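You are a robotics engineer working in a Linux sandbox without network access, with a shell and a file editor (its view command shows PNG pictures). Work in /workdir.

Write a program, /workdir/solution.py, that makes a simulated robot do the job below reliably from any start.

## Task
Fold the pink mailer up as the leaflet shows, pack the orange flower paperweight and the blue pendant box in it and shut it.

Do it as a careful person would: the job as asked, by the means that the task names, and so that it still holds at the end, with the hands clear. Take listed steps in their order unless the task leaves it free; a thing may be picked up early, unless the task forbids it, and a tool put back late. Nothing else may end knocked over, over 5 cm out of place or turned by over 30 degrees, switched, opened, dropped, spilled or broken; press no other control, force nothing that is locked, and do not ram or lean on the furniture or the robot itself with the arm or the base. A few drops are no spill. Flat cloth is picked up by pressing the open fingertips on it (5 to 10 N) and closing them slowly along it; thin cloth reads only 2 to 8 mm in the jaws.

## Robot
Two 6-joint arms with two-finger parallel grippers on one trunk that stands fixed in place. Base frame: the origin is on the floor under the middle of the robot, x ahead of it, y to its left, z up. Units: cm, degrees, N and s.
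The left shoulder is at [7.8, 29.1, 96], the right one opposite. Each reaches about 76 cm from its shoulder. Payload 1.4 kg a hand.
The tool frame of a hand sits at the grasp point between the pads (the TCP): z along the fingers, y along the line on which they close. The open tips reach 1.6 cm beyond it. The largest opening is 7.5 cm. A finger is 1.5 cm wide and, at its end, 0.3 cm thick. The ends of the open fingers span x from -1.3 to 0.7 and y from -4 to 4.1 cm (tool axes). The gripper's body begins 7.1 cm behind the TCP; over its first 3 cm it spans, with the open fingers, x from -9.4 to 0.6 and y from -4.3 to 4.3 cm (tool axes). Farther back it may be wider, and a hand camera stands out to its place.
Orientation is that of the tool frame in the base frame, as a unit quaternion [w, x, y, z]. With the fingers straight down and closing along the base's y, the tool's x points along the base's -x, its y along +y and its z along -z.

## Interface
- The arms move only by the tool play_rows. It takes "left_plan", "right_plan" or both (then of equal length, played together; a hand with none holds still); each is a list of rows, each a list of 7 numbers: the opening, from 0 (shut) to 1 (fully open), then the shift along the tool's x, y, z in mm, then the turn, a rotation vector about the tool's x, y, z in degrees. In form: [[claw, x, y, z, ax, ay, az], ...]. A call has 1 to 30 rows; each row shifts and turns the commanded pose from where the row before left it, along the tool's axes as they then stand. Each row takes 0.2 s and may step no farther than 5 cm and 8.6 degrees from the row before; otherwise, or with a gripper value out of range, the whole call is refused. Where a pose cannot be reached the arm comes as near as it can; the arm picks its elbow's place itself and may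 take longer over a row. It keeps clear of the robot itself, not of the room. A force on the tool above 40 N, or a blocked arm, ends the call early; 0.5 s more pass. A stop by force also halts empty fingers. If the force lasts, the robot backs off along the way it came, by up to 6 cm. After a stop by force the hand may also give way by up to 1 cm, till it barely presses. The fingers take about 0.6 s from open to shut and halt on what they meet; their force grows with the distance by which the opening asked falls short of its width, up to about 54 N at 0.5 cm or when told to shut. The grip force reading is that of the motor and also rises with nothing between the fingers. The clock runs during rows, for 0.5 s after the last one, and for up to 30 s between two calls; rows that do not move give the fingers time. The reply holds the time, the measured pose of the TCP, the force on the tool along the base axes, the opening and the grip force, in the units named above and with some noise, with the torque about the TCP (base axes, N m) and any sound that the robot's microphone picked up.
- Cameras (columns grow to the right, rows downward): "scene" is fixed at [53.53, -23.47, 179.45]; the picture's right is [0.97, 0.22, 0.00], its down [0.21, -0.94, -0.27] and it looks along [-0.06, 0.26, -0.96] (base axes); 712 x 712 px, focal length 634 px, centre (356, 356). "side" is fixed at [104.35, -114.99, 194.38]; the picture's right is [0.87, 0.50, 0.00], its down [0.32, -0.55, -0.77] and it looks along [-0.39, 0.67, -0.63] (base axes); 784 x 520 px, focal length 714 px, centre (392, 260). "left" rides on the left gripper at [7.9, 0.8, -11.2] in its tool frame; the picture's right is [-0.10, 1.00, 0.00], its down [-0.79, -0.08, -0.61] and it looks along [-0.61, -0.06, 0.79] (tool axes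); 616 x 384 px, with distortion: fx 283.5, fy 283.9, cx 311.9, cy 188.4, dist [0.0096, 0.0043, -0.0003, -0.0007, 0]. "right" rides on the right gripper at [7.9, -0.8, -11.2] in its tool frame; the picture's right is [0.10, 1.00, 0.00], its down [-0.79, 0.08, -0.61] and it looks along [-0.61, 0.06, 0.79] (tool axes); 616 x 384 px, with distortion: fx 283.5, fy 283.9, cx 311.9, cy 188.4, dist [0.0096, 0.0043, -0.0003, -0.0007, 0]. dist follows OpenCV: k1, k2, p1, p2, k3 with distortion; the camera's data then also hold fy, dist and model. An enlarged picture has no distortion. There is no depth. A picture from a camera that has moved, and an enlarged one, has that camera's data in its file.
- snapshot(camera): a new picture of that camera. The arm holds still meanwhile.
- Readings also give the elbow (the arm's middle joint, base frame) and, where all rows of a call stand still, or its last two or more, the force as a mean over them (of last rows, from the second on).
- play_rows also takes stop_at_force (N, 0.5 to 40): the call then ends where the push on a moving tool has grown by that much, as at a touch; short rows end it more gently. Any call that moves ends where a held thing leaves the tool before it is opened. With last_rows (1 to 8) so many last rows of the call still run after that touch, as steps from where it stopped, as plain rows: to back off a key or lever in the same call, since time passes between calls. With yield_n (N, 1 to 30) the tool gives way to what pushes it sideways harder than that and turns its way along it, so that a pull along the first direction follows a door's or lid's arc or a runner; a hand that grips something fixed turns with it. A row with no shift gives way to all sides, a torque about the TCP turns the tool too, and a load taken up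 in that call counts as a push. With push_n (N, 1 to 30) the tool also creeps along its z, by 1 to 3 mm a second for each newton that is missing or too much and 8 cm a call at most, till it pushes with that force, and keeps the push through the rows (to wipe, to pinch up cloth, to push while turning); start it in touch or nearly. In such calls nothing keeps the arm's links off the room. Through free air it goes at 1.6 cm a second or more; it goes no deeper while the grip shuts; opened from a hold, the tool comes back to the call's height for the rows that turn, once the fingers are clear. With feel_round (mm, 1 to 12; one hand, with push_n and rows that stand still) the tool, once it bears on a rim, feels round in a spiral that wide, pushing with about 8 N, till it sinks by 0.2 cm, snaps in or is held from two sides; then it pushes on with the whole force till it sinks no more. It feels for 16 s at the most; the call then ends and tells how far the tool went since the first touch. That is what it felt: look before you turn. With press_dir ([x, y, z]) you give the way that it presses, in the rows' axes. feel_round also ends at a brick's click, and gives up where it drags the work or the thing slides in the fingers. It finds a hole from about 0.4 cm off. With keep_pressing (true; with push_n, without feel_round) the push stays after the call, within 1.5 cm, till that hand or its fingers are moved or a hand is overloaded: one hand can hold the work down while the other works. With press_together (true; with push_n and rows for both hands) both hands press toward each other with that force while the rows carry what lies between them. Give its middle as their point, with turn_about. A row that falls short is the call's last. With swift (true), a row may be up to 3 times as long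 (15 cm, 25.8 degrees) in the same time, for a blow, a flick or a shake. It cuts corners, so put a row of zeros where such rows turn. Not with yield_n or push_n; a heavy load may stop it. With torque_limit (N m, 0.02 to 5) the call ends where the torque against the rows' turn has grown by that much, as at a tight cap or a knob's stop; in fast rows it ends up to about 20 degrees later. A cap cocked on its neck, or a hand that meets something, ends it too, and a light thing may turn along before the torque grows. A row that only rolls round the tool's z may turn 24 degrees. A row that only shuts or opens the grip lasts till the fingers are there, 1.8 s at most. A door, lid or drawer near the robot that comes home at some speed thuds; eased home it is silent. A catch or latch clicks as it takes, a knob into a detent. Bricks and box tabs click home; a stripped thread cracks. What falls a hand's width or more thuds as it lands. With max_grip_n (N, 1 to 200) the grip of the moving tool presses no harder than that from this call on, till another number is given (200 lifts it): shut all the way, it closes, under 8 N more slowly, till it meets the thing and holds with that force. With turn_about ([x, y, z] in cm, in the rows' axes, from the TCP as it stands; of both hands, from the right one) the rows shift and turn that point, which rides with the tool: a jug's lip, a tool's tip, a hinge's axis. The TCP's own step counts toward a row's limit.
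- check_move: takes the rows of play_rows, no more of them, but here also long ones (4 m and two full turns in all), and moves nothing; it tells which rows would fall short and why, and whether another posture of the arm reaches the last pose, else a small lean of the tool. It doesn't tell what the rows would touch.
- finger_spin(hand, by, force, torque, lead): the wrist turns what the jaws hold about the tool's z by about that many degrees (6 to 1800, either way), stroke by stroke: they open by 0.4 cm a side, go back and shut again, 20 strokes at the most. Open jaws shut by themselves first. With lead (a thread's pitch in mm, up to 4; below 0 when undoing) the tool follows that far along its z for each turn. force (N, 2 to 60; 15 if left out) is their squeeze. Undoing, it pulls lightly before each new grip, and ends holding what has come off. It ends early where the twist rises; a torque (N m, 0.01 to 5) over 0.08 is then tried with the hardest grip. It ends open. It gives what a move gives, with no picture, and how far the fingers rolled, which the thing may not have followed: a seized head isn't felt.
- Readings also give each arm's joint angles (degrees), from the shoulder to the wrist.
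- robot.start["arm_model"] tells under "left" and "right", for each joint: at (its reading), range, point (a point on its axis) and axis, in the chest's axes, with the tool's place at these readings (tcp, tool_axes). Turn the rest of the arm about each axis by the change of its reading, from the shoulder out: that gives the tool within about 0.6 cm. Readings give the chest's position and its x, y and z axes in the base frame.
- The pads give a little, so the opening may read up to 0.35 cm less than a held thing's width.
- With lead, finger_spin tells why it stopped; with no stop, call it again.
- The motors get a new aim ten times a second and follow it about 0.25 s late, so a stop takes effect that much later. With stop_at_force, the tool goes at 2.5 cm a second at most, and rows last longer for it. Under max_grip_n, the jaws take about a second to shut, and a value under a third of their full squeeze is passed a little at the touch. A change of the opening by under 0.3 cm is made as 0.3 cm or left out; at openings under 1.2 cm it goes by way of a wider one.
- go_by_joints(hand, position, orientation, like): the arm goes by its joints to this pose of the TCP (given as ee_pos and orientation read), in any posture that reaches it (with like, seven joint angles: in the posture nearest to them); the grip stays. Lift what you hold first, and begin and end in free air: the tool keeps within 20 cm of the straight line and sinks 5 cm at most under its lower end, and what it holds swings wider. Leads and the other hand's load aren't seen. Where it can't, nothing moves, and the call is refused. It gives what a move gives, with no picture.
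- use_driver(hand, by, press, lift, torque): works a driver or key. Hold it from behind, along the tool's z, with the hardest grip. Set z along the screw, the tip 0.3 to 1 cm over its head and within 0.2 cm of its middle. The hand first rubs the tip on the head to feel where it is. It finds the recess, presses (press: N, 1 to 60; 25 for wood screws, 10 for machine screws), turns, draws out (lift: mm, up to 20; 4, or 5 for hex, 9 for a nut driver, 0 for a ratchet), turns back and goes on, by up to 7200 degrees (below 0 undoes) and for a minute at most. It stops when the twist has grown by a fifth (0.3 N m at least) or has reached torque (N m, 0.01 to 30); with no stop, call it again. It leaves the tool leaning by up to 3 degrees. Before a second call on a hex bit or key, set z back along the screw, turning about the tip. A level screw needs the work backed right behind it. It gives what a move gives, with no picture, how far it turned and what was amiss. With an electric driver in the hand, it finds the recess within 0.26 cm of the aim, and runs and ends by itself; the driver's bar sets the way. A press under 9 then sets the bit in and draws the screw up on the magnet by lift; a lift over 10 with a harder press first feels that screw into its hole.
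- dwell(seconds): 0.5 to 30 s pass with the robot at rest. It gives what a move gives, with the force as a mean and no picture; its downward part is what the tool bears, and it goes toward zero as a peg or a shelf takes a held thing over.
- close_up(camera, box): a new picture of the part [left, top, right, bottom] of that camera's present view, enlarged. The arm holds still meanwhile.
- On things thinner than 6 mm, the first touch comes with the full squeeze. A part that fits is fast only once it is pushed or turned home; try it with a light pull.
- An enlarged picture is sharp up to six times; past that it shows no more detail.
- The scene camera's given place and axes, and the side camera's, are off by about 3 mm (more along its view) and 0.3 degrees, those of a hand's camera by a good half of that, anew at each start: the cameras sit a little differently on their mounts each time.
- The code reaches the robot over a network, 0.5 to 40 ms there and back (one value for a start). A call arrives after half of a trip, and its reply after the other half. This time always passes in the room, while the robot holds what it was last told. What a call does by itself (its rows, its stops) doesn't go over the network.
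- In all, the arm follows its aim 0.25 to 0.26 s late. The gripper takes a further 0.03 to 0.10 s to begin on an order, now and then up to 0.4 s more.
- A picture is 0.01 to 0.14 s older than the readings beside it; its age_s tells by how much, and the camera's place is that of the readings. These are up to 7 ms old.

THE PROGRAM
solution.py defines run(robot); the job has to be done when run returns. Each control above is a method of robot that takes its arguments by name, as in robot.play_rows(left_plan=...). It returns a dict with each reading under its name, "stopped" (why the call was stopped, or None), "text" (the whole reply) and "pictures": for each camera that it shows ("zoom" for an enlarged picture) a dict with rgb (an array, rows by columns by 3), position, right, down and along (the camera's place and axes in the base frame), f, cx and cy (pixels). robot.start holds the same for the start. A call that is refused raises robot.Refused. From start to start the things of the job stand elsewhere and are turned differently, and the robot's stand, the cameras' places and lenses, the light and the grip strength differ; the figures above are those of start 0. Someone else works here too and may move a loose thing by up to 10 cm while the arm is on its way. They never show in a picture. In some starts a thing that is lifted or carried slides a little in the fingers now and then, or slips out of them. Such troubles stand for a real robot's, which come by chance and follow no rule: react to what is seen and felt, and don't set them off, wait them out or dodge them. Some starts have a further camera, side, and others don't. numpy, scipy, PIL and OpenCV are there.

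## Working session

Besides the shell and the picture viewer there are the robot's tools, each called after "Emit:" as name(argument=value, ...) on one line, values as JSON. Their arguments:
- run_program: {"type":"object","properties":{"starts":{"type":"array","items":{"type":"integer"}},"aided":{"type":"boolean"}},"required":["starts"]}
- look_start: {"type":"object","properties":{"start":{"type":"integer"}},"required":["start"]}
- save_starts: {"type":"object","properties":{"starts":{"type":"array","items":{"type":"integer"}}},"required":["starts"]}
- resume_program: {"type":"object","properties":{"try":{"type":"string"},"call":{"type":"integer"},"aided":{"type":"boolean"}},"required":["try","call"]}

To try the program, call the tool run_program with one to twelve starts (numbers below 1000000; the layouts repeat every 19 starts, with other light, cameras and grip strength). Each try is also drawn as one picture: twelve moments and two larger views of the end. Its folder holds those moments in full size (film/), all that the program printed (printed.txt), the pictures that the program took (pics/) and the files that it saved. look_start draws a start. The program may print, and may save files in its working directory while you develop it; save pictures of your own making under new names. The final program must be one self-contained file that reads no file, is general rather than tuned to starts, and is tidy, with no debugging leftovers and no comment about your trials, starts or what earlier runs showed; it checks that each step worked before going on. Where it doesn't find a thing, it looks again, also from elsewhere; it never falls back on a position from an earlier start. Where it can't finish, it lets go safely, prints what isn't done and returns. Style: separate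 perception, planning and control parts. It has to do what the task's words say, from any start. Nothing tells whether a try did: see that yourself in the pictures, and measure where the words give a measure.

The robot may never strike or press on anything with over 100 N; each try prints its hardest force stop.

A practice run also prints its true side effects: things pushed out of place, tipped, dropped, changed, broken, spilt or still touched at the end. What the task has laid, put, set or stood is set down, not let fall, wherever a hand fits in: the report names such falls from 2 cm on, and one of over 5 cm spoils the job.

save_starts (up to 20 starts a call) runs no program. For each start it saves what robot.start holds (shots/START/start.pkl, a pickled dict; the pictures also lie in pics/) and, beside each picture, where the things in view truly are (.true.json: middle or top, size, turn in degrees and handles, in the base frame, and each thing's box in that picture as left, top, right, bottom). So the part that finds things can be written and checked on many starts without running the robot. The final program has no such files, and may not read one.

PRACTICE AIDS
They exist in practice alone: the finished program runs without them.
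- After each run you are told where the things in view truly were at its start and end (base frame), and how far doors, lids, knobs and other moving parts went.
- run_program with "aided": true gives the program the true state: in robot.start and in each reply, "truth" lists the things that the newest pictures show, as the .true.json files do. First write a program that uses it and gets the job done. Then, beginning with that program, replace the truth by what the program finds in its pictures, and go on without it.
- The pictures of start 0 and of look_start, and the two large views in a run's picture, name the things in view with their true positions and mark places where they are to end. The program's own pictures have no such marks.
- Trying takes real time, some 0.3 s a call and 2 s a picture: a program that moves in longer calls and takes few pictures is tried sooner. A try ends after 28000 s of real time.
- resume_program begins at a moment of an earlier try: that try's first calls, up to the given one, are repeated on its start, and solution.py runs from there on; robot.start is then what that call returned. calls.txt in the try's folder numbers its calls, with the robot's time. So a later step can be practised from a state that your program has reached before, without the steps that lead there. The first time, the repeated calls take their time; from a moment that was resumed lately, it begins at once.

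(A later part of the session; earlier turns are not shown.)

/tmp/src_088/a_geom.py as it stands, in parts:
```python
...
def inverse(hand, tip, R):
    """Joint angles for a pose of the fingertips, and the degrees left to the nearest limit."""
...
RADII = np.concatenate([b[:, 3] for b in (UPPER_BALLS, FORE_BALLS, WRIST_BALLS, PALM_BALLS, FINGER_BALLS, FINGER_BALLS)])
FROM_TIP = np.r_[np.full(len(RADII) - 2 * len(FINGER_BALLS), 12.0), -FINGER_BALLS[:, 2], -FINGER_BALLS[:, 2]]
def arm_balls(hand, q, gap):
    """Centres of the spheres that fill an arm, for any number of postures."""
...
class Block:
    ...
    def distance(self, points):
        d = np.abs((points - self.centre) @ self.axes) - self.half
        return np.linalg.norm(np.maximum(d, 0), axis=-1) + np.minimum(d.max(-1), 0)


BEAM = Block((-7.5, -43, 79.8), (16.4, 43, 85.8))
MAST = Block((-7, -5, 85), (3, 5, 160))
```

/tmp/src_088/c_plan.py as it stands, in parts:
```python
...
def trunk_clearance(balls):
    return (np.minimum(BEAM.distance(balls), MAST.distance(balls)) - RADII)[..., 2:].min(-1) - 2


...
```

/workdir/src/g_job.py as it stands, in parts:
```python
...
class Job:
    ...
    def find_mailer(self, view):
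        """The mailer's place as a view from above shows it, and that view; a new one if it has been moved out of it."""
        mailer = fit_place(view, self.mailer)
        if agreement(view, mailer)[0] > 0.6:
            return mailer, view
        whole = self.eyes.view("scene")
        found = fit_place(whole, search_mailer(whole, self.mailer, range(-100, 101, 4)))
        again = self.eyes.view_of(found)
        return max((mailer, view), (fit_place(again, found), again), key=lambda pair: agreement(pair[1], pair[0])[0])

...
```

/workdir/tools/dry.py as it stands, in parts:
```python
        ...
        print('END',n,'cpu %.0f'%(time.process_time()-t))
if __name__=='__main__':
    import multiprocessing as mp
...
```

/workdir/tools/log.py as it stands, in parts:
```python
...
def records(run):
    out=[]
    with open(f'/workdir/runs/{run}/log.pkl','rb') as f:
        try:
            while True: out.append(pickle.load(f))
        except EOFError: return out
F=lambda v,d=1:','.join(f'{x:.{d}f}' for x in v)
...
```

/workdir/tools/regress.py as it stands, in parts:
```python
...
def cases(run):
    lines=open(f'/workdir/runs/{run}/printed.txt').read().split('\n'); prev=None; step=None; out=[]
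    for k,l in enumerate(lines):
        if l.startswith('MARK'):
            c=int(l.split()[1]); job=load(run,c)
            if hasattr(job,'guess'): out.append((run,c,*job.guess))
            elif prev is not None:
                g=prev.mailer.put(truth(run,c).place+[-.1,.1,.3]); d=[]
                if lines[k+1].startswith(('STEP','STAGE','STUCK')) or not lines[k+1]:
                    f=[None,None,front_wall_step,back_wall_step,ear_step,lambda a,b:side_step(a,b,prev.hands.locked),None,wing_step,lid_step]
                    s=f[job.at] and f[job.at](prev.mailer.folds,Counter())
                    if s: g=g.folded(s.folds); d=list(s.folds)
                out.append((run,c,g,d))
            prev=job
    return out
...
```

```bash
cd /workdir; cat src/dev2.py | cut -c1-260; ./py <<'EOF'
from log import *
from lib import *
R=records('088_start21')
for r in R:
    if r['n'] in(15,):
        x=r['arms']['left']; print(r['n'],r['chain'],x['q'].round(1),x['tip'].round(1),x['aim'].round(1), r['kw'])
        b=arm_balls('left',x['q'],7.5); d=BEAM.distance(b)-RADII; k=d[2:].argmin()+2; print('beam',d[k],k,b[k].round(1)); d=MAST.distance(b)-RADII;k=d[2:].argmin()+2; print('mast',d[k],k,b[k].round(1))
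        print(np.c_[b[:19].round(1),RADII[:19]])
        print(inverse('left',x['aim'],x['aimR']))
        print(r['arms']['right']['q'])
EOF
grep -h "robot's body" runs/*/printed.txt | wc -l
```

```text
import base64, zlib, pickle, sys, io
np.set_printoptions(precision=2,suppress=True,linewidth=200)
class Counted:
    def __init__(s,robot,n=0,T=None): s.robot=robot; s.n=n; s.start=robot.start; s.Refused=robot.Refused; s.T=T or {}; s.take(robot.start); s.t=0; s.kw={}
    def take(s,r):
        for t in r.get('truth',[]): s.T[t['name'].replace('pink mailer ','')]=t
        s.t=r.get('time_s',0)
    def __getattr__(s,name):
        def call(**kw):
            s.n+=1; s.kw={k:(len(v) if k.endswith('plan') else v) for k,v in kw.items()}; r=getattr(s.robot,name)(**kw); s.take(r)
            if name in('play_rows','dwell','go_by_joints'):
                ex=[l[:200] for l in r['text'].split('\n') if not l.startswith(('left_','right_','chest','time_s','left joints','right joints','stops so far'))]
                if ex: print('TEXT',s.n,ex)
            return r
        return call
class Pk(pickle.Pickler):
    def persistent_id(s,o): return 'robot' if isinstance(o,Counted) else None
    def reducer_override(s,o):
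        if isinstance(o,np.ndarray) and o.size>30000: return np.zeros,(o.shape,o.dtype)
        if type(o).__name__ in globals() and type(o) is globals()[type(o).__name__] and hasattr(o,'__dict__') and type(o).__module__==Pk.__module__: return getattr,(Ref(type(o).__name__),'obj'),o.__dict__
        return NotImplemented
class Ref:
    def __init__(s,n): s.n=n
def _dump(o):
    class P(Pk):
        def persistent_id(s,o): return 'robot' if isinstance(o,Counted) else ('new',o.n) if isinstance(o,Ref) else None
    f=io.BytesIO(); P(f).dump(o); return f.getvalue()
def _load(data,robot):
    class H: pass
    class U(pickle.Unpickler):
        def persistent_load(s,k):
            if k=='robot': return robot
            h=H(); h.obj=object.__new__(globals()[k[1]]); return h
    return U(io.BytesIO(data)).load()
def mark(job,name):
    r=job.body.robot; job.body.reading=None
    open(f'mark_{name}.pkl','wb').write(zlib.compress(pickle.dumps((r.n,r.T,_dump(job))))); print('MARK',name,'call',r.n,'t',r.t)
def restore(robot):
    n,T,d=pickle.loads(zlib.decompress(base64.b64decode(STATE))); return _load(d,Counted(robot,n,T))
def true_mailer(r):
    m=r.T['pink mailer']; return Mailer(m['centre'],m['yaw'],{k:t['now'] for k,t in r.T.items() if 'now' in t})
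SHORT=lambda k:''.join(w[0].upper() for w in k.split())
def short(f): return ' '.join(f'{SHORT(k)}={v:.0f}' for k,v in f.items() if abs(v)>.9)
15 ['travel'] [  2.2 -16.  145.6  38.7  71.7  17.3] [24.  22.4 85.8] [23.  22.1 85.1] {'left_plan': 17}
beam 5.7429201342309515 35 [22.4 27.5 87.9]
mast 19.637979363281325 29 [13.1 24.6 97.6]
[[  5.8   30.   103.7    4.  ]
 [  4.1   30.1  109.6    4.07]
 [  2.4   30.1  115.5    4.13]
 [  0.7   30.2  121.4    4.2 ]
 [  6.6   30.   123.7    3.8 ]
 [  9.9   29.8  121.1    3.7 ]
 [ 13.2   29.7  118.5    3.6 ]
 [ 16.6   29.6  115.9    3.5 ]
 [ 19.9   29.5  113.2    3.4 ]
 [ 23.4   28.1  110.4    3.6 ]
 [ 23.5   30.5  110.4    3.6 ]
 [ 27.9   29.1  108.3    3.3 ]
 [ 29.3   29.1  104.     3.6 ]
 [ 32.    29.   104.6    3.6 ]
 [ 24.9   29.3  103.1    3.5 ]
 [ 25.9   27.4   97.8    3.2 ]
 [ 25.4   28.4  100.6    3.2 ]
 [ 30.7   24.1   96.5    1.6 ]
 [ 30.1   27.3   95.3    1.6 ]]
(array([  9.  , -26.35, 152.79,  33.76,  76.17,  11.43]), np.float64(22.212726965086716))
[ -8.48 -12.41 102.35  78.09  72.05 -66.13]
48
```

```bash
cd /workdir; grep -v "^$" runs/088_start19/printed.txt | cut -c1-220 | sed -n 1,60p; python3 tools/log.py 088_start19 150 172 | cut -c1-200
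```

```text
STAGE find the things
   in_place [ 0. -0.  0.] 0.83 536
   calibrate 0.74 cpu 12.1
LOOK [ 39.26  13.96 -57.66] FW=-1 cpu 1.9
TRUE [ 39.1  13.8 -58. ]  | err [0.16 0.16 0.34] 
MARK 56  stage 0 t 0 real 107
STAGE free the blank
STAGE fold up the front wall
STEP raise the edge of the front wall call 56
  plan left 0
   in_place [0.   0.02 0.01] 0.85 431
LOOK [ 38.9   13.66 -57.49] FW=-1 cpu 2.8
TRUE [ 38.7  13.4 -58. ]  | err [0.2  0.26 0.51] 
MARK 72  stage 2 t 0 real 144
STEP raise the edge of the front wall call 72
  plan left 0
   in_place [0.   0.02 0.01] 0.86 431
LOOK [ 38.96  13.76 -57.83] FW=15 TF=-1 RLW=-1 cpu 2.5
TRUE [ 38.8  13.5 -58. ] FW=18 | err [0.16 0.26 0.17] FW=-3
MARK 88  stage 2 t 0 real 179
STEP fold up the front wall call 88
  plan right 8
   in_place [ 0.    0.01 -0.  ] 0.83 406
LOOK [ 39.14  13.69 -57.78] FW=94 L=1 RFE=-37 LFE=-37 cpu 4.0
TRUE [ 38.9  13.5 -58. ] FW=94 RFE=-37 LFE=-37 | err [0.24 0.19 0.22] 
MARK 119  stage 2 t 0 real 247
STAGE fold up the back wall
STEP raise the edge of a back ear call 119
   find_place [ 38  12 -78] cpu 3.7
  move to [ 38  12 -78]
   plan_move (array([ 38.,  12., -78.]), 'left', np.float64(0.1), [array([-3.  , -4.92,  3.29])]) cpu 0.3
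   in_place [-0.01  0.    0.04] 0.86 391
LOOK [ 38.12  12.04 -78.21] FW=94 L=1 RFE=-37 ROW=-1 RLW=-1 LFE=-37 LWT=-1 cpu 2.0
TRUE [ 37.9  11.8 -79. ] FW=93 RFE=-37 LFE=-37 | err [0.22 0.24 0.79] 
MARK 132  stage 3 t 0 real 283
  plan left 27
   in_place [ 0.01  0.01 -0.  ] 0.86 474
LOOK [ 38.12  11.87 -77.81] FW=94 RFE=-37 ROW=-1 RLW=-1 LFE=-37 LBE=21 LOW=1 LWT=-2 LIW=-1 cpu 3.7
TRUE [ 37.9  11.6 -78. ] FW=93 RFE=-37 LFE=-37 LBE=19 | err [0.22 0.27 0.19] 
MARK 148  stage 3 t 0 real 328
STEP fold up the back wall call 148
  plan left 27
   in_place [-0.    0.01  0.04] 0.86 362
LOOK [ 37.94  11.55 -80.08] FW=94 BW=35 RFE=-37 RWT=1 LFE=-37 LBE=30 LOW=3 LWT=-2 LIW=-2 cpu 4.7
TRUE [ 37.7  11.4 -80. ] FW=94 BW=35 RFE=-37 LFE=-37 LBE=30 | err [ 0.24  0.15 -0.08] 
MARK 178  stage 3 t 0 real 452
STAGE fold in the ears
STEP raise the edge of the left inner wall call 178
  plan left 1
   in_place [0.   0.01 0.01] 0.93 375
LOOK [ 37.91  10.89 -79.74] FW=94 BW=34 RFE=-38 ROW=-1 RWT=2 RIW=1 LFE=-37 LBE=29 LOW=2 LWT=-2 LIW=21 cpu 6.0
TRUE [ 37.7  10.7 -80. ] FW=94 BW=34 RFE=-37 LFE=-37 LBE=30 LIW=21 | err [0.21 0.19 0.26] 
MARK 194  stage 4 t 0 real 499
STEP raise the edge of the right inner wall call 194
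  plan right 4
   in_place [-0.    0.   -0.02] 0.85 327
LOOK [ 38.02  10.83 -80.31] FW=94 BW=33 L=-1 RFE=-37 ROW=-2 RWT=1 RIW=19 LFE=-37 LBE=29 LOW=2 LWT=-2 LIW=21 cpu 5.7
TRUE [ 37.8  10.6 -81. ] FW=94 BW=33 RFE=-37 RIW=18 LFE=-37 LBE=30 LIW=21 | err [0.22 0.23 0.69] 
MARK 210  stage 4 t 0 real 539
STEP fold in the left front ear call 210
151 enter>trim |R 2.7,-4.8,7.8 lag 0.3,0.1,-0.1 ld 0,0,0 f 3,-4,-1 g 3.40/0
152 take_hold>enter |R 3.0,-5.1,3.3 lag -0.0,0.1,-0.1 ld 0,0,0 f 1,-1,-2 g 3.40/0
153 take_hold>pinch |R 3.1,-5.0,3.1 lag -0.1,0.0,0.1 ld 0,0,0 f 0,-1,-3 g 0.28/28
154 turn_by_ear>take_hold |R 3.2,-5.1,3.0 lag -0.2,0.2,0.2 ld 0,0,-9 f 3,-4,-12 g 0.28/28
155 turn_by_ear>travel
156 turn_by_ear>enter |L -9.9,7.4,1.5 lag 0.1,-0.0,0.0 ld 0,0,0 f 0,8,-2 g 3.78/0
157 turn_pinched>pinch |L -9.7,7.5,1.6 lag -0.1,-0.0,-0.0 ld 0,0,0 f 2,1,-2 g 0.24/28
158 turn_pinched>work |L -9.5,6.0,3.7 lag -0.3,-0.6,-0.9 ld 0,0,0 f -0,-6,1 g 0.36/29 |R 3.1,-5.3,3.0 lag -0.1,0.3,0.2 ld 0,0,-9 f 1,-1,-12 g 0.28/28
159 turn_pinched>wait
160 turn_pinched>work |L -9.4,7.1,2.7 lag -0.4,-0.5,-0.3 ld 0,0,0 f -2,5,-2 g 0.26/23 |R 3.1,-5.3,3.0 lag -0.1,0.3,0.2 ld 0,0,-9 f 1,-1,-11 g 0.28/28
161 turn_pinched>let_go |L -9.5,6.8,2.7 lag -0.3,-0.2,-0.3 ld 0,0,0 f -1,3,-2 g 3.72/0
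162 turn_pinched>let_go |L -12.5,6.5,5.8 lag -0.2,-0.3,0.1 ld 0,0,0 f 0,1,3 g 3.72/0
163 turn_by_ear>travel
164 turn_by_ear>enter |L -9.9,6.5,2.3 lag -0.0,0.2,0.1 ld 0,0,0 f 1,-6,2 g 4.32/0
165 turn_pinched>pinch |L -9.7,6.4,2.4 lag -0.2,0.2,0.0 ld 0,0,0 f 0,-3,0 g 0.24/27
166 turn_pinched>work |L -9.6,3.8,3.0 lag -0.3,-0.2,-0.5 ld 0,0,0 f 2,-2,-5 g 0.44/28 |R 3.2,-5.3,3.0 lag -0.2,0.4,0.2 ld 0,0,-9 f 1,-1,-12 g 0.28/28
167 turn_pinched>wait
168 turn_pinched>work |L -9.7,4.7,2.9 lag -0.3,0.1,-0.0 ld 0,0,0 f -1,5,-3 g 0.24/24 |R 3.2,-5.3,3.0 lag -0.2,0.4,0.2 ld 0,0,-9 f 2,-1,-12 g 0.28/28
169 turn_pinched>let_go |L -9.8,4.7,2.9 lag -0.2,0.1,-0.0 ld 0,0,0 f -1,4,-2 g 4.24/0
170 turn_pinched>let_go |L -12.6,3.5,6.1 lag -0.1,-0.4,-0.1 ld 0,0,0 f -0,-4,2 g 4.24/0
171 turn_by_ear>let_go |R 2.9,-4.8,3.4 lag 0.1,-0.1,-0.2 ld 0,0,0 f -2,0,2 g 3.36/0
172 turn_by_ear>let_go |R 2.8,-4.5,7.4 lag 0.2,-0.2,0.2 ld 0,0,0 f 1,1,2 g 3.36/0
```

```bash
cd /workdir; cat > tools/brief.py <<'EOF'
"""brief.py RUN [from]: one line a step"""
import sys,re
def brief(run,first=0):
    prev={}; line=''; n=0
    for l in open(f'/workdir/runs/{run}/printed.txt'):
        l=l.rstrip()
        if l.startswith('STEP'): line+=l[5:].replace(' call ',' @').replace('raise the edge of the','lift').replace('fold up the ','').replace('fold in the ','')
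        elif l.startswith('  plan '): line+=' ['+l[7:8]+l.split()[-1]+']'
        elif l.startswith('  move to'): line+=' mv'+re.sub(r'\s+',' ',l[9:])
        elif l.startswith('   plan_move'): line+=' (%s%s)'%('drag' if l.count('array')>2 else 'shift',re.search(r'float64\(([\d.]+|inf)',l).group(1) if 'float64' in l else '')
        elif l.startswith(('Trying','STUCK','Stopped','Traceback','The mailer')): line+=' !!'+l.split(': ',1)[-1]
        elif l.startswith('TEXT'): line+=' <'+re.sub(r'hand out of reach, approached as far as the arm can','short',l[5:])[:110]+'>'
        elif l.startswith('LOOK'): look=l
        elif l.startswith('TRUE'):
            t,e=l[5:].split('| err'); p=[float(x) for x in t[1:t.index(']')].split()]; f={k:int(v) for k,v in re.findall(r'(\w+)=(-?\d+)',t)}
            ep=[float(x) for x in e[e.index('[')+1:e.index(']')].split()]; ef={k:int(v) for k,v in re.findall(r'(\w+)=(-?\d+)',e) if abs(int(v))>7}
            line+=' => %.1f,%.1f,%.0f '%tuple(p)+' '.join(f'{k}={f.get(k,0)}' for k in {**prev,**f} if abs(f.get(k,0)-prev.get(k,0))>2)
            if ef or max(abs(ep[0]),abs(ep[1]),abs(ep[2])/3)>0.7: line+=' ERR %s %s'%(ep,' '.join(f'{k}{v:+d}' for k,v in ef.items()))
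            prev=f
        elif l.startswith('MARK'):
            n=int(l.split()[1])
            if n>=first: print(line.strip(),'#%d'%n)
            line=''
        elif l and not l.startswith(('STAGE','   in_place','   find_place','   calibrate')): line+=' ?'+l[:100]
    if line: print(line)
if __name__=='__main__': brief(sys.argv[1],int(sys.argv[2]) if len(sys.argv)>2 else 0)
EOF
python3 tools/brief.py 088_start33; python3 tools/brief.py 088_start34; python3 tools/brief.py 088_start22
```

```text
=> 22.6,9.7,-50 #56
lift front wall @56 mv [ 26 15 -54] (drag9.0) => 26.6,12.9,-47 #66
(drag9.0) => 26.5,13.5,-48 #76
(drag8.9) => 26.6,14.0,-50 #86
[l15] => 27.3,13.9,-49 FW=4 #102
lift front wall @102 [l10] => 27.6,14.3,-48 FW=22 ERR [-0.42, -0.14, 0.15] LFE+20 #118
front wall @118 mv [ 28 18 -30] (drag9.6) => 28.9,18.3,-34  ERR [-0.51, -0.15, 0.37] LFE+20 #128
[r22] <142 ['stopped in row 2 (left hand): the force on the tool passed its limit at 40 N (the readings are from afte> !!an arm was stopped by what it met => 29.5,17.8,-34 FW=44 ERR [-0.45, -0.19, 0.28] LFE+24 #152
front wall @152 [r8] => 29.8,17.5,-34 FW=93 RFE=-29 LFE=-33 #185
raise the edge of a back ear @185 mv [ 30.14 19.59 -62.23] (shift0.1) !!the left hand missed the card => 29.8,17.5,-33 #198
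raise the edge of a back ear @198 mv [ 30.14 19.59 -62.23] (shift0.1) !!the left hand missed the card => 29.8,17.5,-33 #211
raise the edge of a back ear @211 mv [ 30.14 19.59 -62.23] (shift0.1) !!the left hand missed the card => 29.8,17.5,-33 #224
raise the edge of a back ear @224 mv [ 30.14 19.59 -62.23] (shift0.1) !!the left hand missed the card => 29.8,17.4,-33 #236
raise the edge of a back ear @236 mv [ 30.14 19.59 -62.23] (shift0.1) !!the left hand missed the card => 29.8,17.4,-33 #248
raise the edge of a back ear @248 mv [ 30.14 19.59 -62.23] (shift0.1) !!the left hand missed the card => 29.7,17.4,-33 #260
 !!STUCK failed to raise the edge of a back ear
=> 30.5,13.3,-18 #56
lift front wall @56 [l0] => 30.8,14.1,-17 FW=20 #72
front wall @72 [r16] => 31.6,15.8,-12 FW=53 #101
front wall @101 [r8] => 31.9,15.7,-12 FW=95 RFE=-40 LFE=-40 #131
raise the edge of a back ear @131 mv [ 28.34 15.19 -85.96] (shift0.3) => 26.9,16.8,-44 #143
(drag9.7) => 27.9,15.1,-73 #156
(drag6.3) => 28.8,14.8,-82 #166
[l58] => 28.8,15.9,-82 RBE=13 #180
back wall @180 mv [ 28.34 15.19 -85.96] [r56] !!the left hand missed the card => 28.7,15.9,-82 #193
back wall @193 mv [ 28.34 15.19 -85.96] [r56] => 28.8,16.2,-80 RBE=29 BW=32 #223
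back wall @223 mv [ 32 21 -86] (shift0.1) => 32.5,20.8,-86 #235
[r12] !!the right hand missed the card => 32.4,20.8,-86 #255
back wall @255 [r12] !!the right hand missed the card => 32.2,20.8,-86 #275
back wall @275 mv [ 30 21 -70] (shift0.1) !!the left hand missed the card => 32.2,20.8,-85 #287
back wall @287 [r12] => 32.1,21.0,-85 BW=44 #309
lift left inner wall @309 [l4] => 32.4,20.2,-85 LIW=22 ERR [-0.2, 0.08, 0.22] LIW-9 #325
lift right inner wall @325 [l4] => 32.9,20.8,-85 RIW=20 ERR [-0.2, 0.12, -0.46] LIW-9 #341
left front ear @341 [l34] !!the right hand missed the card => 32.9,20.9,-85 FW=86 ERR [-0.19, 0.08, -0.44] LIW-8 #354
left front ear @354 [l34] !!the right hand missed the card => 33.0,20.9,-85  ERR [-0.29, 0.08, -0.43] LIW-8 #367
left front ear @367 mv [ 33 17 -106] (shift0.1) => 33.3,16.7,-106 #379
[l10] !!the right hand missed the card => 33.4,16.7,-106 #392
left front ear @392 [l10] => 33.6,16.6,-106 LFE=101 #425
right front ear @425 mv [ 33 23 -82] (shift0.1) !!the left hand missed the card => 33.3,16.7,-106 #438
right front ear @438 mv [ 33 23 -74] (shift0.1) !!the left hand missed the card => 32.7,16.8,-106 #451
right front ear @451 mv [ 33 23 -82] (shift0.1) !!the left hand missed the card => 32.5,16.9,-106 #464
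right front ear @464 mv [ 33 23 -74] (shift0.2) !!the left hand missed the card => 32.5,16.8,-106 #476
right front ear @476 mv [ 33 23 -82] (shift0.2) => 33.2,22.8,-82 #487
[r16] => 33.2,22.8,-82 RFE=103 #523
left back ear @523 mv [ 33 23 -74] (shift0.1) !!the left hand missed the card => 33.2,22.7,-83 #536
left back ear @536 mv [ 33 23 -74] (shift0.1) !!the left hand missed the card => 33.1,22.7,-83 #549
left back ear @549 mv [ 33 23 -66] (shift0.1) !!the left hand missed the card => 32.5,22.6,-83 #562
left back ear @562 mv [ 33 23 -74] (shift0.1) !!the left hand missed the card => 32.7,22.6,-83 #574
left back ear @574 mv [ 33 23 -66] (shift0.1) !!the left hand missed the card => 32.7,22.6,-83 #586
left back ear @586 mv [ 33 23 -74] (shift0.1) !!the left hand missed the card => 32.7,22.6,-83 #598
 !!STUCK failed to fold in the left back ear
=> 41.2,17.9,-63 #55
lift front wall @55 [l1] => 41.1,17.9,-63 FW=18 #71
front wall @71 [r15] => 42.2,18.5,-59 FW=64 #104
front wall @104 [r5] => 42.2,18.5,-59 FW=92 RFE=-31 LFE=-31 #130
raise the edge of a back ear @130 [l25] => 42.4,18.2,-59 LBE=14 #146
back wall @146 [l25] => 42.4,18.2,-59 LBE=26 BW=44 #176
lift left inner wall @176 [l3] => 42.8,17.9,-58 LIW=21 #192
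lift right inner wall @192 [l10] => 42.2,18.6,-59 RIW=20 #208
left front ear @208 [l9] => 42.1,18.5,-59 FW=86 LFE=93 #239
right front ear @239 [r8] => 42.1,18.6,-59 RFE=97 #271
left back ear @271 [l8] => 42.4,18.8,-58 LBE=85 #298
right back ear @298 mv [ 43 14 -82] (shift0.1) => 42.7,14.2,-82 BW=38 #311
mv [ 39 11 -82] (shift0.1) => 39.1,11.4,-82 #324
[r86] => 39.1,11.4,-82 RBE=91 #355
roll in the right side @355 mv [ 43 14 -82] (shift0.1) => 42.9,14.1,-82 #368
[r22] <418 ['heard: click']> => 42.2,14.4,-82 FW=89 BW=90 RFE=89 RIW=99 ROW=90 RWT=80 ERR [0.0, -0.19, -0.2] RWT-28 RIW+21 #429
roll in the left side @429 [l18] !!the right hand missed the card => 42.2,14.7,-82  ERR [-0.03, -0.21, -0.3] RWT-28 RIW+21 #442
roll in the left side @442 [l17] !!the right hand missed the card => 42.1,14.7,-82  ERR [0.06, -0.16, -0.29] RWT-27 RIW+21 #454
roll in the left side @454 mv [ 43 8 -82] (shift0.1) => 43.0,8.3,-82  ERR [-0.03, -0.14, 0.52] RWT-26 RIW+21 #467
[l15] !!the right hand missed the card => 43.0,8.4,-82  ERR [-0.03, -0.18, 0.47] RWT-25 RIW+20 #480
roll in the left side @480 [l15] !!the right hand missed the card => 43.0,8.4,-82  ERR [-0.04, -0.12, 0.42] RWT-25 RIW+20 #492
roll in the left side @492 mv [ 43 14 -82] (shift0.1) => 42.9,14.1,-82  ERR [0.01, -0.16, 0.28] RFE-10 RWT-25 RIW+20 #504
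[l17] !!the right hand missed the card => 42.9,14.3,-82  ERR [-0.02, -0.2, 0.21] RFE-9 RWT-25 RIW+20 #516
roll in the left side @516 [l17] !!the right hand missed the card => 42.9,14.4,-82  ERR [-0.02, -0.16, 0.17] RFE-10 RWT-24 RIW+20 #528
 !!STUCK failed to roll in the left side
```

```bash
cd /workdir; python3 tools/log.py 088_start22 76 96 | cut -c1-170; echo; python3 tools/log.py 088_start34 78 93 | cut -c1-170; echo;  python3 tools/log.py 088_start33 132 144 | cut -c1-230
```

```text
76 sweep>take_hold |L -3.6,2.6,0.5 lag 0.1,0.2,0.2 ld 0,0,-19 f -1,-1,-22 g 4.96/0
77 sweep>travel
78 sweep>trim |R 2.8,-13.1,2.4 lag -0.1,0.6,0.5 ld 0,0,0 f -3,6,-2 g 0.00/35
79 sweep |R 2.7,-10.4,0.5 lag 0.0,1.0,0.3 ld 0,0,0 f -4,9,-5 g 0.00/35
80 sweep>trim |R 2.7,-10.4,0.5 lag -0.0,1.0,0.4 ld 0,0,0 f -3,12,-7 g 0.00/34
81 push_along>work |L -3.7,2.0,0.5 lag 0.2,0.8,0.2 ld -0,-2,-19 f -1,1,-21 g 4.96/0 |R 3.1,-9.7,1.4 lag -0.4,0.9,0.4 ld 0,2,4 f -2,8,4 g 0.00/35
82 push_along>work |L -3.5,0.9,0.6 lag -0.0,1.9,0.1 ld 0,-3,-19 f 0,-1,-21 g 4.96/0 |R 3.0,-7.9,3.2 lag -0.3,-0.7,-1.0 ld -0,3,4 f -5,12,-2 g 0.00/35
83 push_along>work |L -3.8,-0.1,0.7 lag 0.3,2.9,0.0 ld 1,-5,-19 f 1,-1,-22 g 4.94/0 |R 3.0,-6.5,4.3 lag -0.3,-0.3,-0.9 ld -1,5,1 f -6,13,-3 g 0.00/35
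84 push_along>work |L -3.7,0.0,0.7 lag 0.2,2.8,-0.0 ld 1,-5,-19 f 1,0,-22 g 4.94/0 |R 2.6,-4.7,4.0 lag 0.1,-0.4,-0.3 ld -1,5,-2 f -5,12,-1 g 0.00/35
85 push_along>work |L -3.7,0.3,0.7 lag 0.2,2.5,-0.0 ld 0,-3,-19 f -0,1,-20 g 4.92/0 |R 2.6,-3.9,3.2 lag 0.1,0.4,0.2 ld -0,3,-2 f -4,12,-2 g 0.00/35
86 push_along>work |L -3.4,0.8,0.7 lag -0.1,2.0,0.0 ld 0,-3,-19 f 0,2,-20 g 4.94/0 |R 2.5,-3.8,3.0 lag 0.2,0.9,0.3 ld -0,3,-2 f -4,14,-4 g 0.00/34
87 push_along>work |L -3.6,0.6,0.7 lag 0.1,2.2,0.0 ld -0,-4,-19 f -1,0,-19 g 4.94/0 |R 2.5,-3.5,3.0 lag 0.2,0.8,0.2 ld 0,4,-2 f -3,15,-4 g 0.00/35
88 push_along>work |L -3.8,-0.2,0.7 lag 0.3,3.0,0.0 ld -0,-4,-19 f -1,-1,-21 g 4.96/0 |R 2.5,-3.4,2.9 lag 0.2,0.9,0.2 ld 0,4,-2 f -3,15,-3 g 0.00/35
89 push_along>work |L -3.8,-0.2,0.7 lag 0.3,3.0,0.0 ld -1,-5,-19 f -1,-2,-21 g 4.94/0 |R 2.6,-3.1,2.8 lag 0.1,0.7,0.1 ld 1,5,-3 f -3,16,-5 g 0.00/35
90 push_along>work |L -3.8,-0.2,0.7 lag 0.3,3.0,0.0 ld -1,-5,-19 f -1,-2,-22 g 4.92/0 |R 2.6,-3.1,2.8 lag 0.1,1.1,-0.1 ld 1,5,-3 f -3,17,-7 g 0.00/35
91 push_along>work |L -3.8,-0.3,0.7 lag 0.3,3.1,0.0 ld -1,-7,-19 f -0,-5,-21 g 4.92/0 |R 2.6,-3.1,2.8 lag 0.1,1.1,-0.1 ld 1,7,-5 f -5,19,-8 g 0.00/35
92 push_along>work |L -3.8,-0.3,0.7 lag 0.3,3.1,0.0 ld -1,-8,-19 f 1,-5,-22 g 4.90/0 |R 2.6,-3.0,2.8 lag 0.1,1.1,-0.1 ld 1,8,-6 f -1,15,-10 g 0.00/35
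93 push_along>work |L -3.9,-0.4,0.7 lag 0.4,3.2,0.0 ld -1,-9,-19 f -1,-8,-21 g 4.88/0 |R 2.7,-3.0,2.7 lag 0.0,1.0,-0.1 ld 1,9,-7 f -2,20,-10 g 0.00/35
94 push_along>work |L -3.9,-0.4,0.7 lag 0.4,3.2,0.0 ld -1,-10,-19 f -0,-7,-21 g 4.86/0 |R 2.7,-3.0,2.7 lag 0.0,1.2,-0.2 ld 1,10,-8 f -3,24,-14 g 0.00/34
95 push_along>work |L -3.8,-0.4,0.7 lag 0.3,3.2,0.0 ld -1,-11,-19 f -1,-9,-21 g 4.86/0 |R 2.7,-2.9,2.7 lag -0.0,1.1,-0.2 ld 1,11,-9 f -3,22,-13 g 0.00/35
96 sweep>wait

78 sweep>take_hold |L -1.8,2.9,0.6 lag 0.3,-0.1,0.1 ld 0,0,-19 f -2,-0,-19 g 4.96/0
79 sweep>travel
80 sweep>trim |R 2.3,-12.7,2.1 lag 0.4,0.2,0.8 ld 0,0,0 f -0,-0,4 g 0.00/38
81 sweep |R 2.6,-10.3,0.4 lag 0.1,0.9,0.5 ld 0,0,0 f 2,11,-7 g 0.00/38
82 sweep>trim |R 2.7,-10.3,0.4 lag 0.0,0.9,0.5 ld 0,0,0 f 2,11,-7 g 0.00/38
83 push_along>work |L -2.2,2.4,0.7 lag 0.7,0.4,0.1 ld -0,-2,-19 f -0,-1,-19 g 4.96/0 |R 3.0,-9.4,1.6 lag -0.3,0.5,0.2 ld 0,2,4 f -0,7,4 g 0.00/38
84 push_along>work |L -2.3,2.1,0.7 lag 0.8,0.7,0.0 ld 0,-3,-19 f 2,-1,-18 g 4.96/0 |R 3.4,-7.6,3.1 lag -0.7,-0.8,-0.8 ld -0,3,4 f -0,8,2 g 0.00/38
85 push_along>work |L -2.2,1.9,0.7 lag 0.7,0.9,-0.0 ld 1,-4,-19 f -0,-1,-18 g 4.96/0 |R 3.2,-5.6,4.3 lag -0.5,-1.2,-0.9 ld -1,4,2 f 1,12,-1 g 0.00/38
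86 push_along>work |L -2.1,1.9,0.7 lag 0.6,0.9,-0.0 ld 1,-4,-19 f 1,-0,-18 g 4.96/0 |R 2.8,-4.6,3.6 lag -0.1,0.3,0.2 ld -1,4,-1 f -0,11,-2 g 0.00/39
87 push_along>work |L -2.0,1.9,0.8 lag 0.5,0.9,-0.0 ld 1,-3,-19 f 1,0,-17 g 4.96/0 |R 2.6,-4.4,2.9 lag 0.1,0.9,0.6 ld -1,3,-1 f 0,13,-3 g 0.00/38
88 push_along>work |L -2.2,1.9,0.7 lag 0.7,0.9,-0.0 ld 1,-3,-19 f 0,-1,-18 g 4.96/0 |R 2.6,-4.3,2.7 lag 0.1,1.2,0.6 ld -1,3,-1 f -1,3,-5 g 0.00/38
89 push_along>work |L -2.3,1.8,0.7 lag 0.8,1.0,0.0 ld 0,-4,-19 f -0,-0,-17 g 4.96/0 |R 2.7,-4.3,2.7 lag 0.0,1.2,0.6 ld -0,4,-0 f -0,6,-1 g 0.00/38
90 push_along>work |L -2.6,1.4,0.8 lag 1.1,1.4,-0.1 ld 0,-6,-19 f 0,0,-17 g 4.96/0 |R 2.7,-3.7,2.9 lag 0.0,0.7,0.4 ld -0,6,-0 f 1,10,1 g 0.00/38
91 push_along>work |L -3.0,1.1,0.8 lag 1.5,1.7,-0.1 ld 0,-6,-19 f -1,-1,-17 g 4.96/0 |R 2.5,-2.6,3.0 lag 0.2,-0.0,0.1 ld -0,6,-2 f -2,-1,0 g 0.00/39
92 push_along>work |L -2.9,1.0,0.8 lag 1.4,1.8,-0.1 ld 0,-5,-19 f 0,0,-19 g 4.96/0 |R 2.4,-2.9,1.4 lag 0.3,1.1,1.0 ld -0,5,-4 f 0,3,-5 g 0.00/38
93 sweep>wait

132 take_hold>enter |L 0.2,2.3,0.8 lag 0.3,0.5,-0.2 ld 0,0,0 f 3,-1,-11 g 4.97/0
133 enter>trim |L 0.6,2.3,0.8 lag -0.1,0.5,-0.2 ld 0,0,0 f 6,2,-11 g 4.97/0
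134 sweep>take_hold |L -0.0,2.1,0.5 lag 0.5,0.7,0.2 ld 0,0,-19 f 0,0,-22 g 5.00/0
135 sweep>travel
136 sweep>trim |R 2.5,-12.9,2.4 lag 0.2,0.4,0.5 ld 0,0,0 f 1,1,3 g 0.00/43
137 sweep |R 2.6,-10.6,0.5 lag 0.1,1.2,0.4 ld 0,0,0 f -2,10,-7 g 0.00/42
138 sweep>trim |R 2.7,-10.6,0.5 lag 0.0,1.2,0.4 ld 0,0,0 f -2,15,-12 g 0.00/43
139 push_along>work |L -0.0,1.9,0.4 lag 0.5,0.9,0.2 ld -0,-2,-19 f 1,-1,-22 g 5.00/0 |R 2.7,-10.3,1.2 lag 0.0,1.4,0.6 ld 0,2,4 f -1,10,2 g 0.00/43
140 push_along>work |L -0.0,1.8,0.4 lag 0.5,1.0,0.3 ld 1,-5,-19 f -1,-2,-22 g 5.00/0 |R 2.7,-10.2,1.4 lag 0.0,1.2,0.4 ld -1,5,4 f -3,14,-0 g 0.00/43
141 push_along>work |L 0.0,1.8,0.4 lag 0.5,1.0,0.2 ld 1,-5,-19 f -0,-4,-22 g 5.00/0 |R 2.7,-8.7,3.3 lag 0.0,-0.1,-1.4 ld -1,5,5 f -2,13,-2 g 0.00/43
142 push_along>work |L 0.6,2.3,0.8 lag -0.1,0.5,-0.2 ld 1,-6,-19 f 1,-3,-6 g 5.00/0 |R 2.8,-5.8,4.5 lag -0.1,-1.4,-1.2 ld -1,6,2 f -0,-1,3 g 0.00/43 stopped in row 2 (left hand): the force on the tool passed its limit at 40 N (the
143 release>let_go |R 4.8,-8.5,7.9 lag -0.0,0.0,-0.5 ld 0,0,0 f -0,-6,2 g 0.00/43
144 release>let_go |L 0.7,2.4,3.2 lag -0.2,0.0,0.2 ld 0,0,0 f -1,1,3 g 5.00/0
```

```bash
cd /workdir; cat tools/lib.py | head -40; ./py <<'EOF'
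from log import *
from lib import *
for run,a,b in (('088_start22',76,86),('088_start34',78,86),('088_start33',131,142),('088_start19',92,104)):
    print(run)
    for r in records(run):
        if a<=r['n']<=b:
            B={h:arm_balls(h,inverse(h,x['tip'],x['R'])[0],x['gap']) for h,x in r['arms'].items()}
            d=np.linalg.norm(B['left'][:,None]-B['right'],axis=-1)-RADII[:,None]-RADII; i,j=np.unravel_index(d.argmin(),d.shape)
            s=f"{r['n']} {r['chain'][-1][:6]} arms {d.min():.1f} ({i},{j})"
            for h,x in r['arms'].items():
                e=inverse(h,x['aim'],x['aimR'])[0]-inverse(h,x['tip'],x['R'])[0]
                t=(B[h][:,2]-74-RADII); t[FROM_TIP<3]=9
                s+=f" |{h[0]} q {F(x['q'],0)} e {F(e)} tab {t.min():.1f}({t.argmin()}) beam {trunk_clearance(B[h])+2:.1f}"
            print(s)
EOF
```

```text
"""from lib import * : library without the experiment"""
import sys,types,json,pickle,glob,os,time,re
mod=types.ModuleType('sol'); sys.modules['sol']=mod; G=mod.__dict__
for f in 'a_geom b_model b_sight b_things b_eyes c_plan e_steps e_move e_order d_ctrl f_skills g_job dev2'.split():
    p=f'/workdir/src/{f}.py'
    if os.path.exists(p): exec(compile(open(p).read(),p,'exec'),G)
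globals().update({k:v for k,v in G.items() if not k.startswith('__')})
def pic(path):
    d=json.load(open(path[:-4]+'.json')); d['rgb']=cv2.imread(path)[...,::-1].copy(); return d
def draw(path,view,m,size=712):
    im=cv2.imread(path); k=size/im.shape[1]; im=cv2.resize(im,None,fx=k,fy=k); e=Edges(m,view,.3)
    for p,w in zip(view.project(rim_points(m,e.which)[0]),e.matches): cv2.circle(im,tuple(np.int32(np.round(p*k*4))),4,(0,255,0) if w>.5 else (255,0,0),-1,cv2.LINE_AA,2)
    return im
def sheet(ims,cols,out='/workdir/pics/m.png'):
    H=max(i.shape[0] for i in ims);W=max(i.shape[1] for i in ims); o=np.zeros((H*((len(ims)-1)//cols+1),W*cols,3),np.uint8)
    for k,i in enumerate(ims): o[k//cols*H:,k%cols*W:][:i.shape[0],:i.shape[1]]=i
    cv2.imwrite(out,o)
def marked(run,name):
    n,T,_=pickle.loads(zlib.decompress(open(f'/workdir/runs/{run}/mark_{name}.pkl','rb').read())); m=T['pink mailer']
    return Mailer(m['centre'],m['yaw'],{k:t['now'] for k,t in T.items() if 'now' in t})
G['DevJob']=Job
def load(run,call):
    n,T,d=pickle.loads(zlib.decompress(open(f'/workdir/runs/{run}/mark_{call}.pkl','rb').read())); return G['_load'](d,None)
def marks(run): return sorted(int(re.findall(r'mark_(\d+)',f)[0]) for f in glob.glob(f'/workdir/runs/{run}/mark_*'))
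088_start22
76 take_h arms 52.1 (3,44) |l q -4,42,108,37,43,-103 e 0.1,-0.2,-0.3,0.1,0.2,0.2 tab 0.7(29) beam 20.4 |r q -10,-12,102,78,72,-66 e 0.7,0.4,-0.3,-0.6,0.4,0.3 tab 9.0(30) beam 19.2
77 travel arms 12.5 (17,17) |l q -4,42,108,37,43,-103 e 0.2,-0.3,-0.2,0.1,0.2,0.2 tab 0.7(29) beam 20.4 |r q 66,36,116,-9,103,-27 e -0.3,0.4,-1.1,0.1,0.0,-0.2 tab 4.8(35) beam 4.6
78 trim arms 12.4 (59,17) |l q -4,42,108,37,43,-103 e 0.2,-0.3,-0.2,0.1,0.2,0.2 tab 0.7(29) beam 20.4 |r q 65,36,116,-9,103,-27 e -0.3,-0.2,-0.7,-0.0,-0.1,-0.2 tab 4.6(35) beam 4.7
79 sweep arms 9.4 (59,17) |l q -4,42,108,37,43,-103 e 0.1,-0.2,-0.4,0.3,0.1,-0.0 tab 0.7(29) beam 20.4 |r q 63,43,108,-7,101,-29 e -0.5,0.4,-0.3,-2.2,0.4,-0.5 tab 2.8(35) beam 6.0
80 trim arms 9.4 (59,17) |l q -4,42,108,37,43,-103 e 0.1,-0.2,-0.4,0.3,0.1,-0.0 tab 0.7(29) beam 20.4 |r q 63,43,108,-7,101,-29 e -0.4,0.3,-0.1,-2.4,0.8,-0.3 tab 2.8(35) beam 6.1
81 work arms 8.3 (59,17) |l q -4,42,109,38,42,-103 e 0.0,-0.2,-0.6,-0.9,0.5,0.5 tab 0.6(29) beam 20.0 |r q 62,42,105,-2,100,-29 e -0.2,0.4,-1.0,-0.9,-0.1,-0.2 tab 3.8(35) beam 7.7
82 work arms 6.8 (59,17) |l q -4,43,109,39,41,-103 e -0.3,-0.5,-1.2,-1.8,2.0,0.6 tab 0.1(29) beam 19.5 |r q 60,42,100,2,99,-30 e 0.3,1.1,-0.3,0.9,-1.2,0.2 tab 5.5(35) beam 9.8
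83 work arms 5.1 (59,59) |l q -3,43,109,41,41,-103 e -0.6,-0.5,-1.5,-4.1,2.1,0.6 tab 0.1(29) beam 18.7 |r q 59,44,92,12,97,-30 e -0.1,1.3,-0.9,0.7,-1.5,-0.0 tab 6.8(35) beam 11.1
84 work arms 3.5 (59,59) |l q -3,43,109,41,41,-103 e -0.5,-0.5,-1.4,-3.9,2.1,0.5 tab 0.2(29) beam 18.9 |r q 58,47,86,14,95,-31 e 0.0,0.2,-0.3,1.3,-0.3,-0.2 tab 6.5(35) beam 11.6
85 work arms 3.4 (59,44) |l q -4,43,109,41,41,-103 e -0.5,-0.6,-1.0,-3.9,2.1,0.7 tab 0.2(29) beam 19.1 |r q 54,50,81,17,85,-32 e -0.2,0.1,-0.5,-0.1,0.2,-0.5 tab 5.9(35) beam 12.9
86 work arms 3.4 (59,44) |l q -4,43,109,39,41,-103 e -0.4,-0.4,-1.3,-2.0,2.2,0.6 tab 0.2(29) beam 19.4 |r q 53,51,79,19,82,-32 e -0.4,0.2,-0.5,-1.3,0.5,-0.5 tab 5.7(35) beam 13.2
088_start34
78 take_h arms 47.8 (17,44) |l q 6,21,155,-15,47,-59 e 0.8,-0.2,0.1,-1.2,0.7,0.4 tab 0.8(29) beam 6.9 |r q -9,-14,104,76,72,-64 e -0.0,0.5,-0.9,0.4,-0.0,-0.4 tab 9.0(30) beam 19.0
79 travel arms 13.1 (59,17) |l q 6,21,155,-15,47,-59 e 0.7,-0.2,0.0,-1.1,0.7,0.4 tab 0.8(29) beam 6.8 |r q 49,24,139,-17,65,-76 e -0.4,-1.3,-0.1,0.4,-0.3,-0.2 tab 4.3(35) beam 3.0
80 trim arms 13.1 (59,17) |l q 6,21,155,-15,47,-59 e 0.7,-0.2,0.0,-1.0,0.7,0.4 tab 0.8(29) beam 6.8 |r q 48,23,139,-17,65,-76 e -0.5,-1.2,-0.2,0.6,-0.3,-0.1 tab 4.3(35) beam 3.0
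81 sweep arms 10.6 (59,17) |l q 6,21,155,-15,47,-59 e 0.7,-0.2,-0.0,-1.0,0.7,0.4 tab 0.8(29) beam 6.8 |r q 50,30,133,-17,67,-74 e 0.2,0.1,-0.6,-1.2,-0.3,0.0 tab 2.6(35) beam 4.0
82 trim arms 10.5 (59,17) |l q 6,21,155,-15,47,-59 e 0.7,-0.2,-0.0,-1.0,0.7,0.4 tab 0.8(29) beam 6.8 |r q 50,30,132,-17,67,-74 e 0.2,0.1,-0.2,-1.8,-0.6,-0.3 tab 2.6(35) beam 4.1
83 work arms 9.8 (59,17) |l q 7,21,155,-15,46,-59 e 0.3,-0.2,-0.5,-0.9,1.4,0.5 tab 0.7(29) beam 6.5 |r q 50,29,130,-13,67,-74 e 0.5,0.2,-0.6,0.1,-0.3,-0.1 tab 3.9(35) beam 4.6
84 work arms 8.3 (59,17) |l q 7,21,155,-15,45,-60 e 0.0,-0.4,-0.5,-1.0,2.0,1.0 tab 0.6(29) beam 6.4 |r q 52,29,125,-7,69,-74 e 0.4,0.6,-0.4,2.9,-0.1,-0.2 tab 5.4(35) beam 5.3
85 work arms 6.5 (59,17) |l q 8,21,155,-16,45,-59 e -0.3,-0.6,-0.4,-0.5,2.3,0.9 tab 0.5(29) beam 6.4 |r q 53,30,117,1,71,-74 e 0.1,0.5,-0.4,3.2,-0.0,0.1 tab 6.7(35) beam 6.0
86 work arms 5.0 (59,17) |l q 8,21,155,-16,45,-60 e -0.3,-0.8,-0.2,-0.2,2.4,1.0 tab 0.5(29) beam 6.6 |r q 54,33,111,7,71,-73 e 0.2,0.3,-1.1,1.0,-0.1,0.2 tab 6.1(35) beam 6.2
088_start33
131 trim arms 47.8 (17,44) |l q 6,10,151,4,55,-71 e 0.0,-0.8,-0.5,0.2,-0.1,0.6 tab 5.1(35) beam 7.4 |r q -8,-11,102,78,72,-66 e 0.0,1.1,-0.9,0.1,-0.1,-0.4 tab 9.0(30) beam 19.1
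132 enter arms 48.6 (17,44) |l q 6,16,152,-3,53,-71 e 0.1,0.3,-0.1,-1.2,1.1,0.6 tab 3.1(29) beam 7.5 |r q -8,-11,102,78,72,-66 e 0.0,0.9,-0.8,-0.0,-0.1,-0.4 tab 9.0(30) beam 19.1
133 trim arms 48.5 (17,44) |l q 6,17,151,-4,53,-71 e -0.0,-0.1,0.1,-0.5,1.5,0.3 tab 2.9(29) beam 7.7 |r q -8,-11,102,78,72,-66 e 0.0,1.0,-0.8,-0.0,-0.1,-0.3 tab 9.0(30) beam 19.0
134 take_h arms 48.7 (17,44) |l q 6,17,152,-4,53,-70 e 0.1,-0.6,-0.4,-0.6,1.4,0.0 tab 2.7(29) beam 7.2 |r q -8,-11,102,78,72,-66 e 0.1,1.0,-0.9,-0.0,-0.1,-0.3 tab 9.0(30) beam 19.0
135 travel arms 11.1 (59,59) |l q 6,17,152,-4,53,-71 e 0.1,-0.6,-0.4,-0.6,1.4,0.3 tab 2.7(29) beam 7.2 |r q 53,28,134,-21,59,-24 e -0.2,-0.4,-0.4,-0.1,-0.3,0.1 tab 3.0(29) beam 2.6
136 trim arms 11.1 (59,59) |l q 6,17,152,-4,53,-71 e 0.1,-0.6,-0.4,-0.6,1.4,0.3 tab 2.7(29) beam 7.2 |r q 53,28,134,-21,58,-24 e -0.2,-0.5,-0.4,0.1,-0.1,0.0 tab 2.9(29) beam 2.6
137 sweep arms 8.8 (59,59) |l q 6,17,152,-4,53,-71 e 0.0,-0.6,-0.4,-0.5,1.3,0.3 tab 2.7(29) beam 7.2 |r q 53,35,126,-19,59,-24 e 0.1,0.5,-0.7,-2.4,0.2,0.0 tab 1.4(29) beam 4.1
138 trim arms 8.8 (59,59) |l q 6,17,152,-4,53,-71 e 0.1,-0.6,-0.4,-0.6,1.3,0.3 tab 2.7(29) beam 7.2 |r q 53,35,126,-18,59,-23 e 0.0,0.5,-0.6,-2.6,0.0,-0.3 tab 1.4(29) beam 4.1
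139 work arms 8.2 (59,44) |l q 6,17,152,-4,53,-70 e -0.2,-0.7,-0.6,-0.2,1.4,0.1 tab 2.6(29) beam 7.1 |r q 53,35,123,-14,59,-24 e 0.3,0.3,-1.1,-1.7,0.4,-0.5 tab 2.4(29) beam 4.4
140 work arms 8.1 (59,44) |l q 6,17,152,-4,53,-70 e -0.3,-0.8,-0.5,-0.3,1.5,-0.0 tab 2.6(29) beam 7.1 |r q 53,34,123,-14,59,-24 e 0.3,0.5,-1.0,-1.8,0.4,-0.6 tab 2.6(29) beam 4.5
141 work arms 7.5 (59,44) |l q 6,17,152,-4,53,-70 e -0.4,-0.7,-0.5,-0.2,1.5,-0.0 tab 2.6(29) beam 7.1 |r q 53,33,120,-11,58,-24 e 0.4,2.3,-0.4,-1.1,1.0,-0.6 tab 4.1(29) beam 5.2
142 work arms 6.3 (59,44) |l q 6,17,152,-4,52,-71 e 0.3,-0.2,-0.0,-0.1,2.1,0.4 tab 2.8(29) beam 7.7 |r q 53,34,116,-12,59,-26 e 0.4,3.0,-8.8,17.1,0.9,-0.4 tab 4.6(29) beam 6.5
088_start19
92 enter arms 48.0 (5,44) |l q 6,39,110,39,48,-103 e 0.0,0.7,-0.9,-0.0,0.2,0.3 tab 3.2(35) beam 17.7 |r q -7,-13,103,78,75,-70 e 0.3,0.5,-0.6,-0.5,0.1,0.7 tab 9.0(30) beam 19.0
93 trim arms 48.1 (5,44) |l q 5,40,109,40,48,-103 e 0.2,-0.0,-0.1,-0.8,0.8,0.3 tab 3.0(29) beam 17.9 |r q -7,-13,103,78,75,-70 e 0.3,0.5,-0.6,-0.5,0.1,0.7 tab 9.0(30) beam 19.0
94 take_h arms 48.1 (5,44) |l q 5,40,110,39,48,-103 e 0.3,-0.2,-0.4,-0.3,0.4,0.5 tab 2.8(29) beam 17.8 |r q -7,-13,103,79,75,-70 e 0.3,0.4,-0.5,-0.5,0.0,0.6 tab 9.0(30) beam 19.0
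95 travel arms 13.6 (59,17) |l q 5,40,110,39,48,-103 e 0.3,-0.1,-0.5,0.0,0.4,0.5 tab 2.8(29) beam 17.8 |r q 61,27,139,-35,93,-37 e -0.0,0.0,-0.4,-0.5,0.3,-0.0 tab 4.2(29) beam 3.3
96 trim arms 13.6 (59,17) |l q 5,40,110,39,48,-103 e 0.3,-0.1,-0.5,0.0,0.4,0.4 tab 2.8(29) beam 17.8 |r q 61,28,139,-35,93,-37 e 0.0,-0.1,-0.4,-0.1,-0.1,-0.0 tab 4.2(29) beam 3.5
97 sweep arms 10.8 (59,17) |l q 5,40,110,39,48,-103 e 0.3,-0.1,-0.5,-0.0,0.3,0.5 tab 2.8(29) beam 17.8 |r q 59,35,133,-36,91,-38 e -0.4,0.3,-0.9,-0.2,0.3,-0.3 tab 2.2(29) beam 5.0
98 trim arms 10.8 (59,17) |l q 5,40,110,39,48,-103 e 0.2,-0.0,-0.6,0.1,0.3,0.4 tab 2.9(29) beam 17.8 |r q 59,35,133,-36,91,-38 e -0.3,0.2,-0.7,-0.6,0.4,-0.1 tab 2.2(29) beam 5.1
99 work arms 9.7 (59,17) |l q 6,40,110,39,48,-103 e 0.1,-0.1,-0.7,-0.4,0.3,0.6 tab 2.8(29) beam 17.6 |r q 57,32,128,-24,89,-39 e -0.3,0.9,-1.4,-0.2,0.0,-0.1 tab 3.9(35) beam 6.6
100 work arms 8.8 (59,17) |l q 6,40,110,39,48,-103 e 0.2,-0.1,-0.9,-0.4,0.4,0.7 tab 2.7(29) beam 17.5 |r q 56,32,123,-14,87,-39 e -0.2,0.9,-1.2,-1.1,0.5,-0.1 tab 4.6(35) beam 7.6
101 work arms 8.2 (59,17) |l q 6,40,110,39,48,-103 e 0.2,-0.1,-0.9,-0.4,0.3,0.5 tab 2.7(29) beam 17.5 |r q 56,32,118,-7,86,-39 e -0.4,1.5,-1.4,-1.2,-0.0,-0.4 tab 5.3(35) beam 8.4
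102 work arms 6.7 (59,59) |l q 6,40,110,39,48,-103 e 0.1,-0.1,-0.9,-0.5,0.4,0.5 tab 2.7(29) beam 17.5 |r q 54,33,110,-0,85,-41 e 0.3,1.9,-0.3,1.7,-0.7,0.2 tab 7.2(35) beam 11.0
103 work arms 4.4 (17,44) |l q 6,40,110,39,48,-103 e 0.1,-0.0,-1.0,-0.5,0.4,0.4 tab 2.7(29) beam 17.5 |r q 53,38,100,4,84,-42 e 0.3,0.3,0.3,4.7,-0.7,0.8 tab 7.5(35) beam 13.7
104 work arms 4.3 (18,59) |l q 6,40,110,39,48,-103 e 0.0,-0.1,-0.5,-0.6,0.4,0.5 tab 2.8(29) beam 17.7 |r q 49,41,100,-1,74,-43 e -0.2,0.9,0.1,1.5,-0.7,0.4 tab 6.2(29) beam 14.9
```

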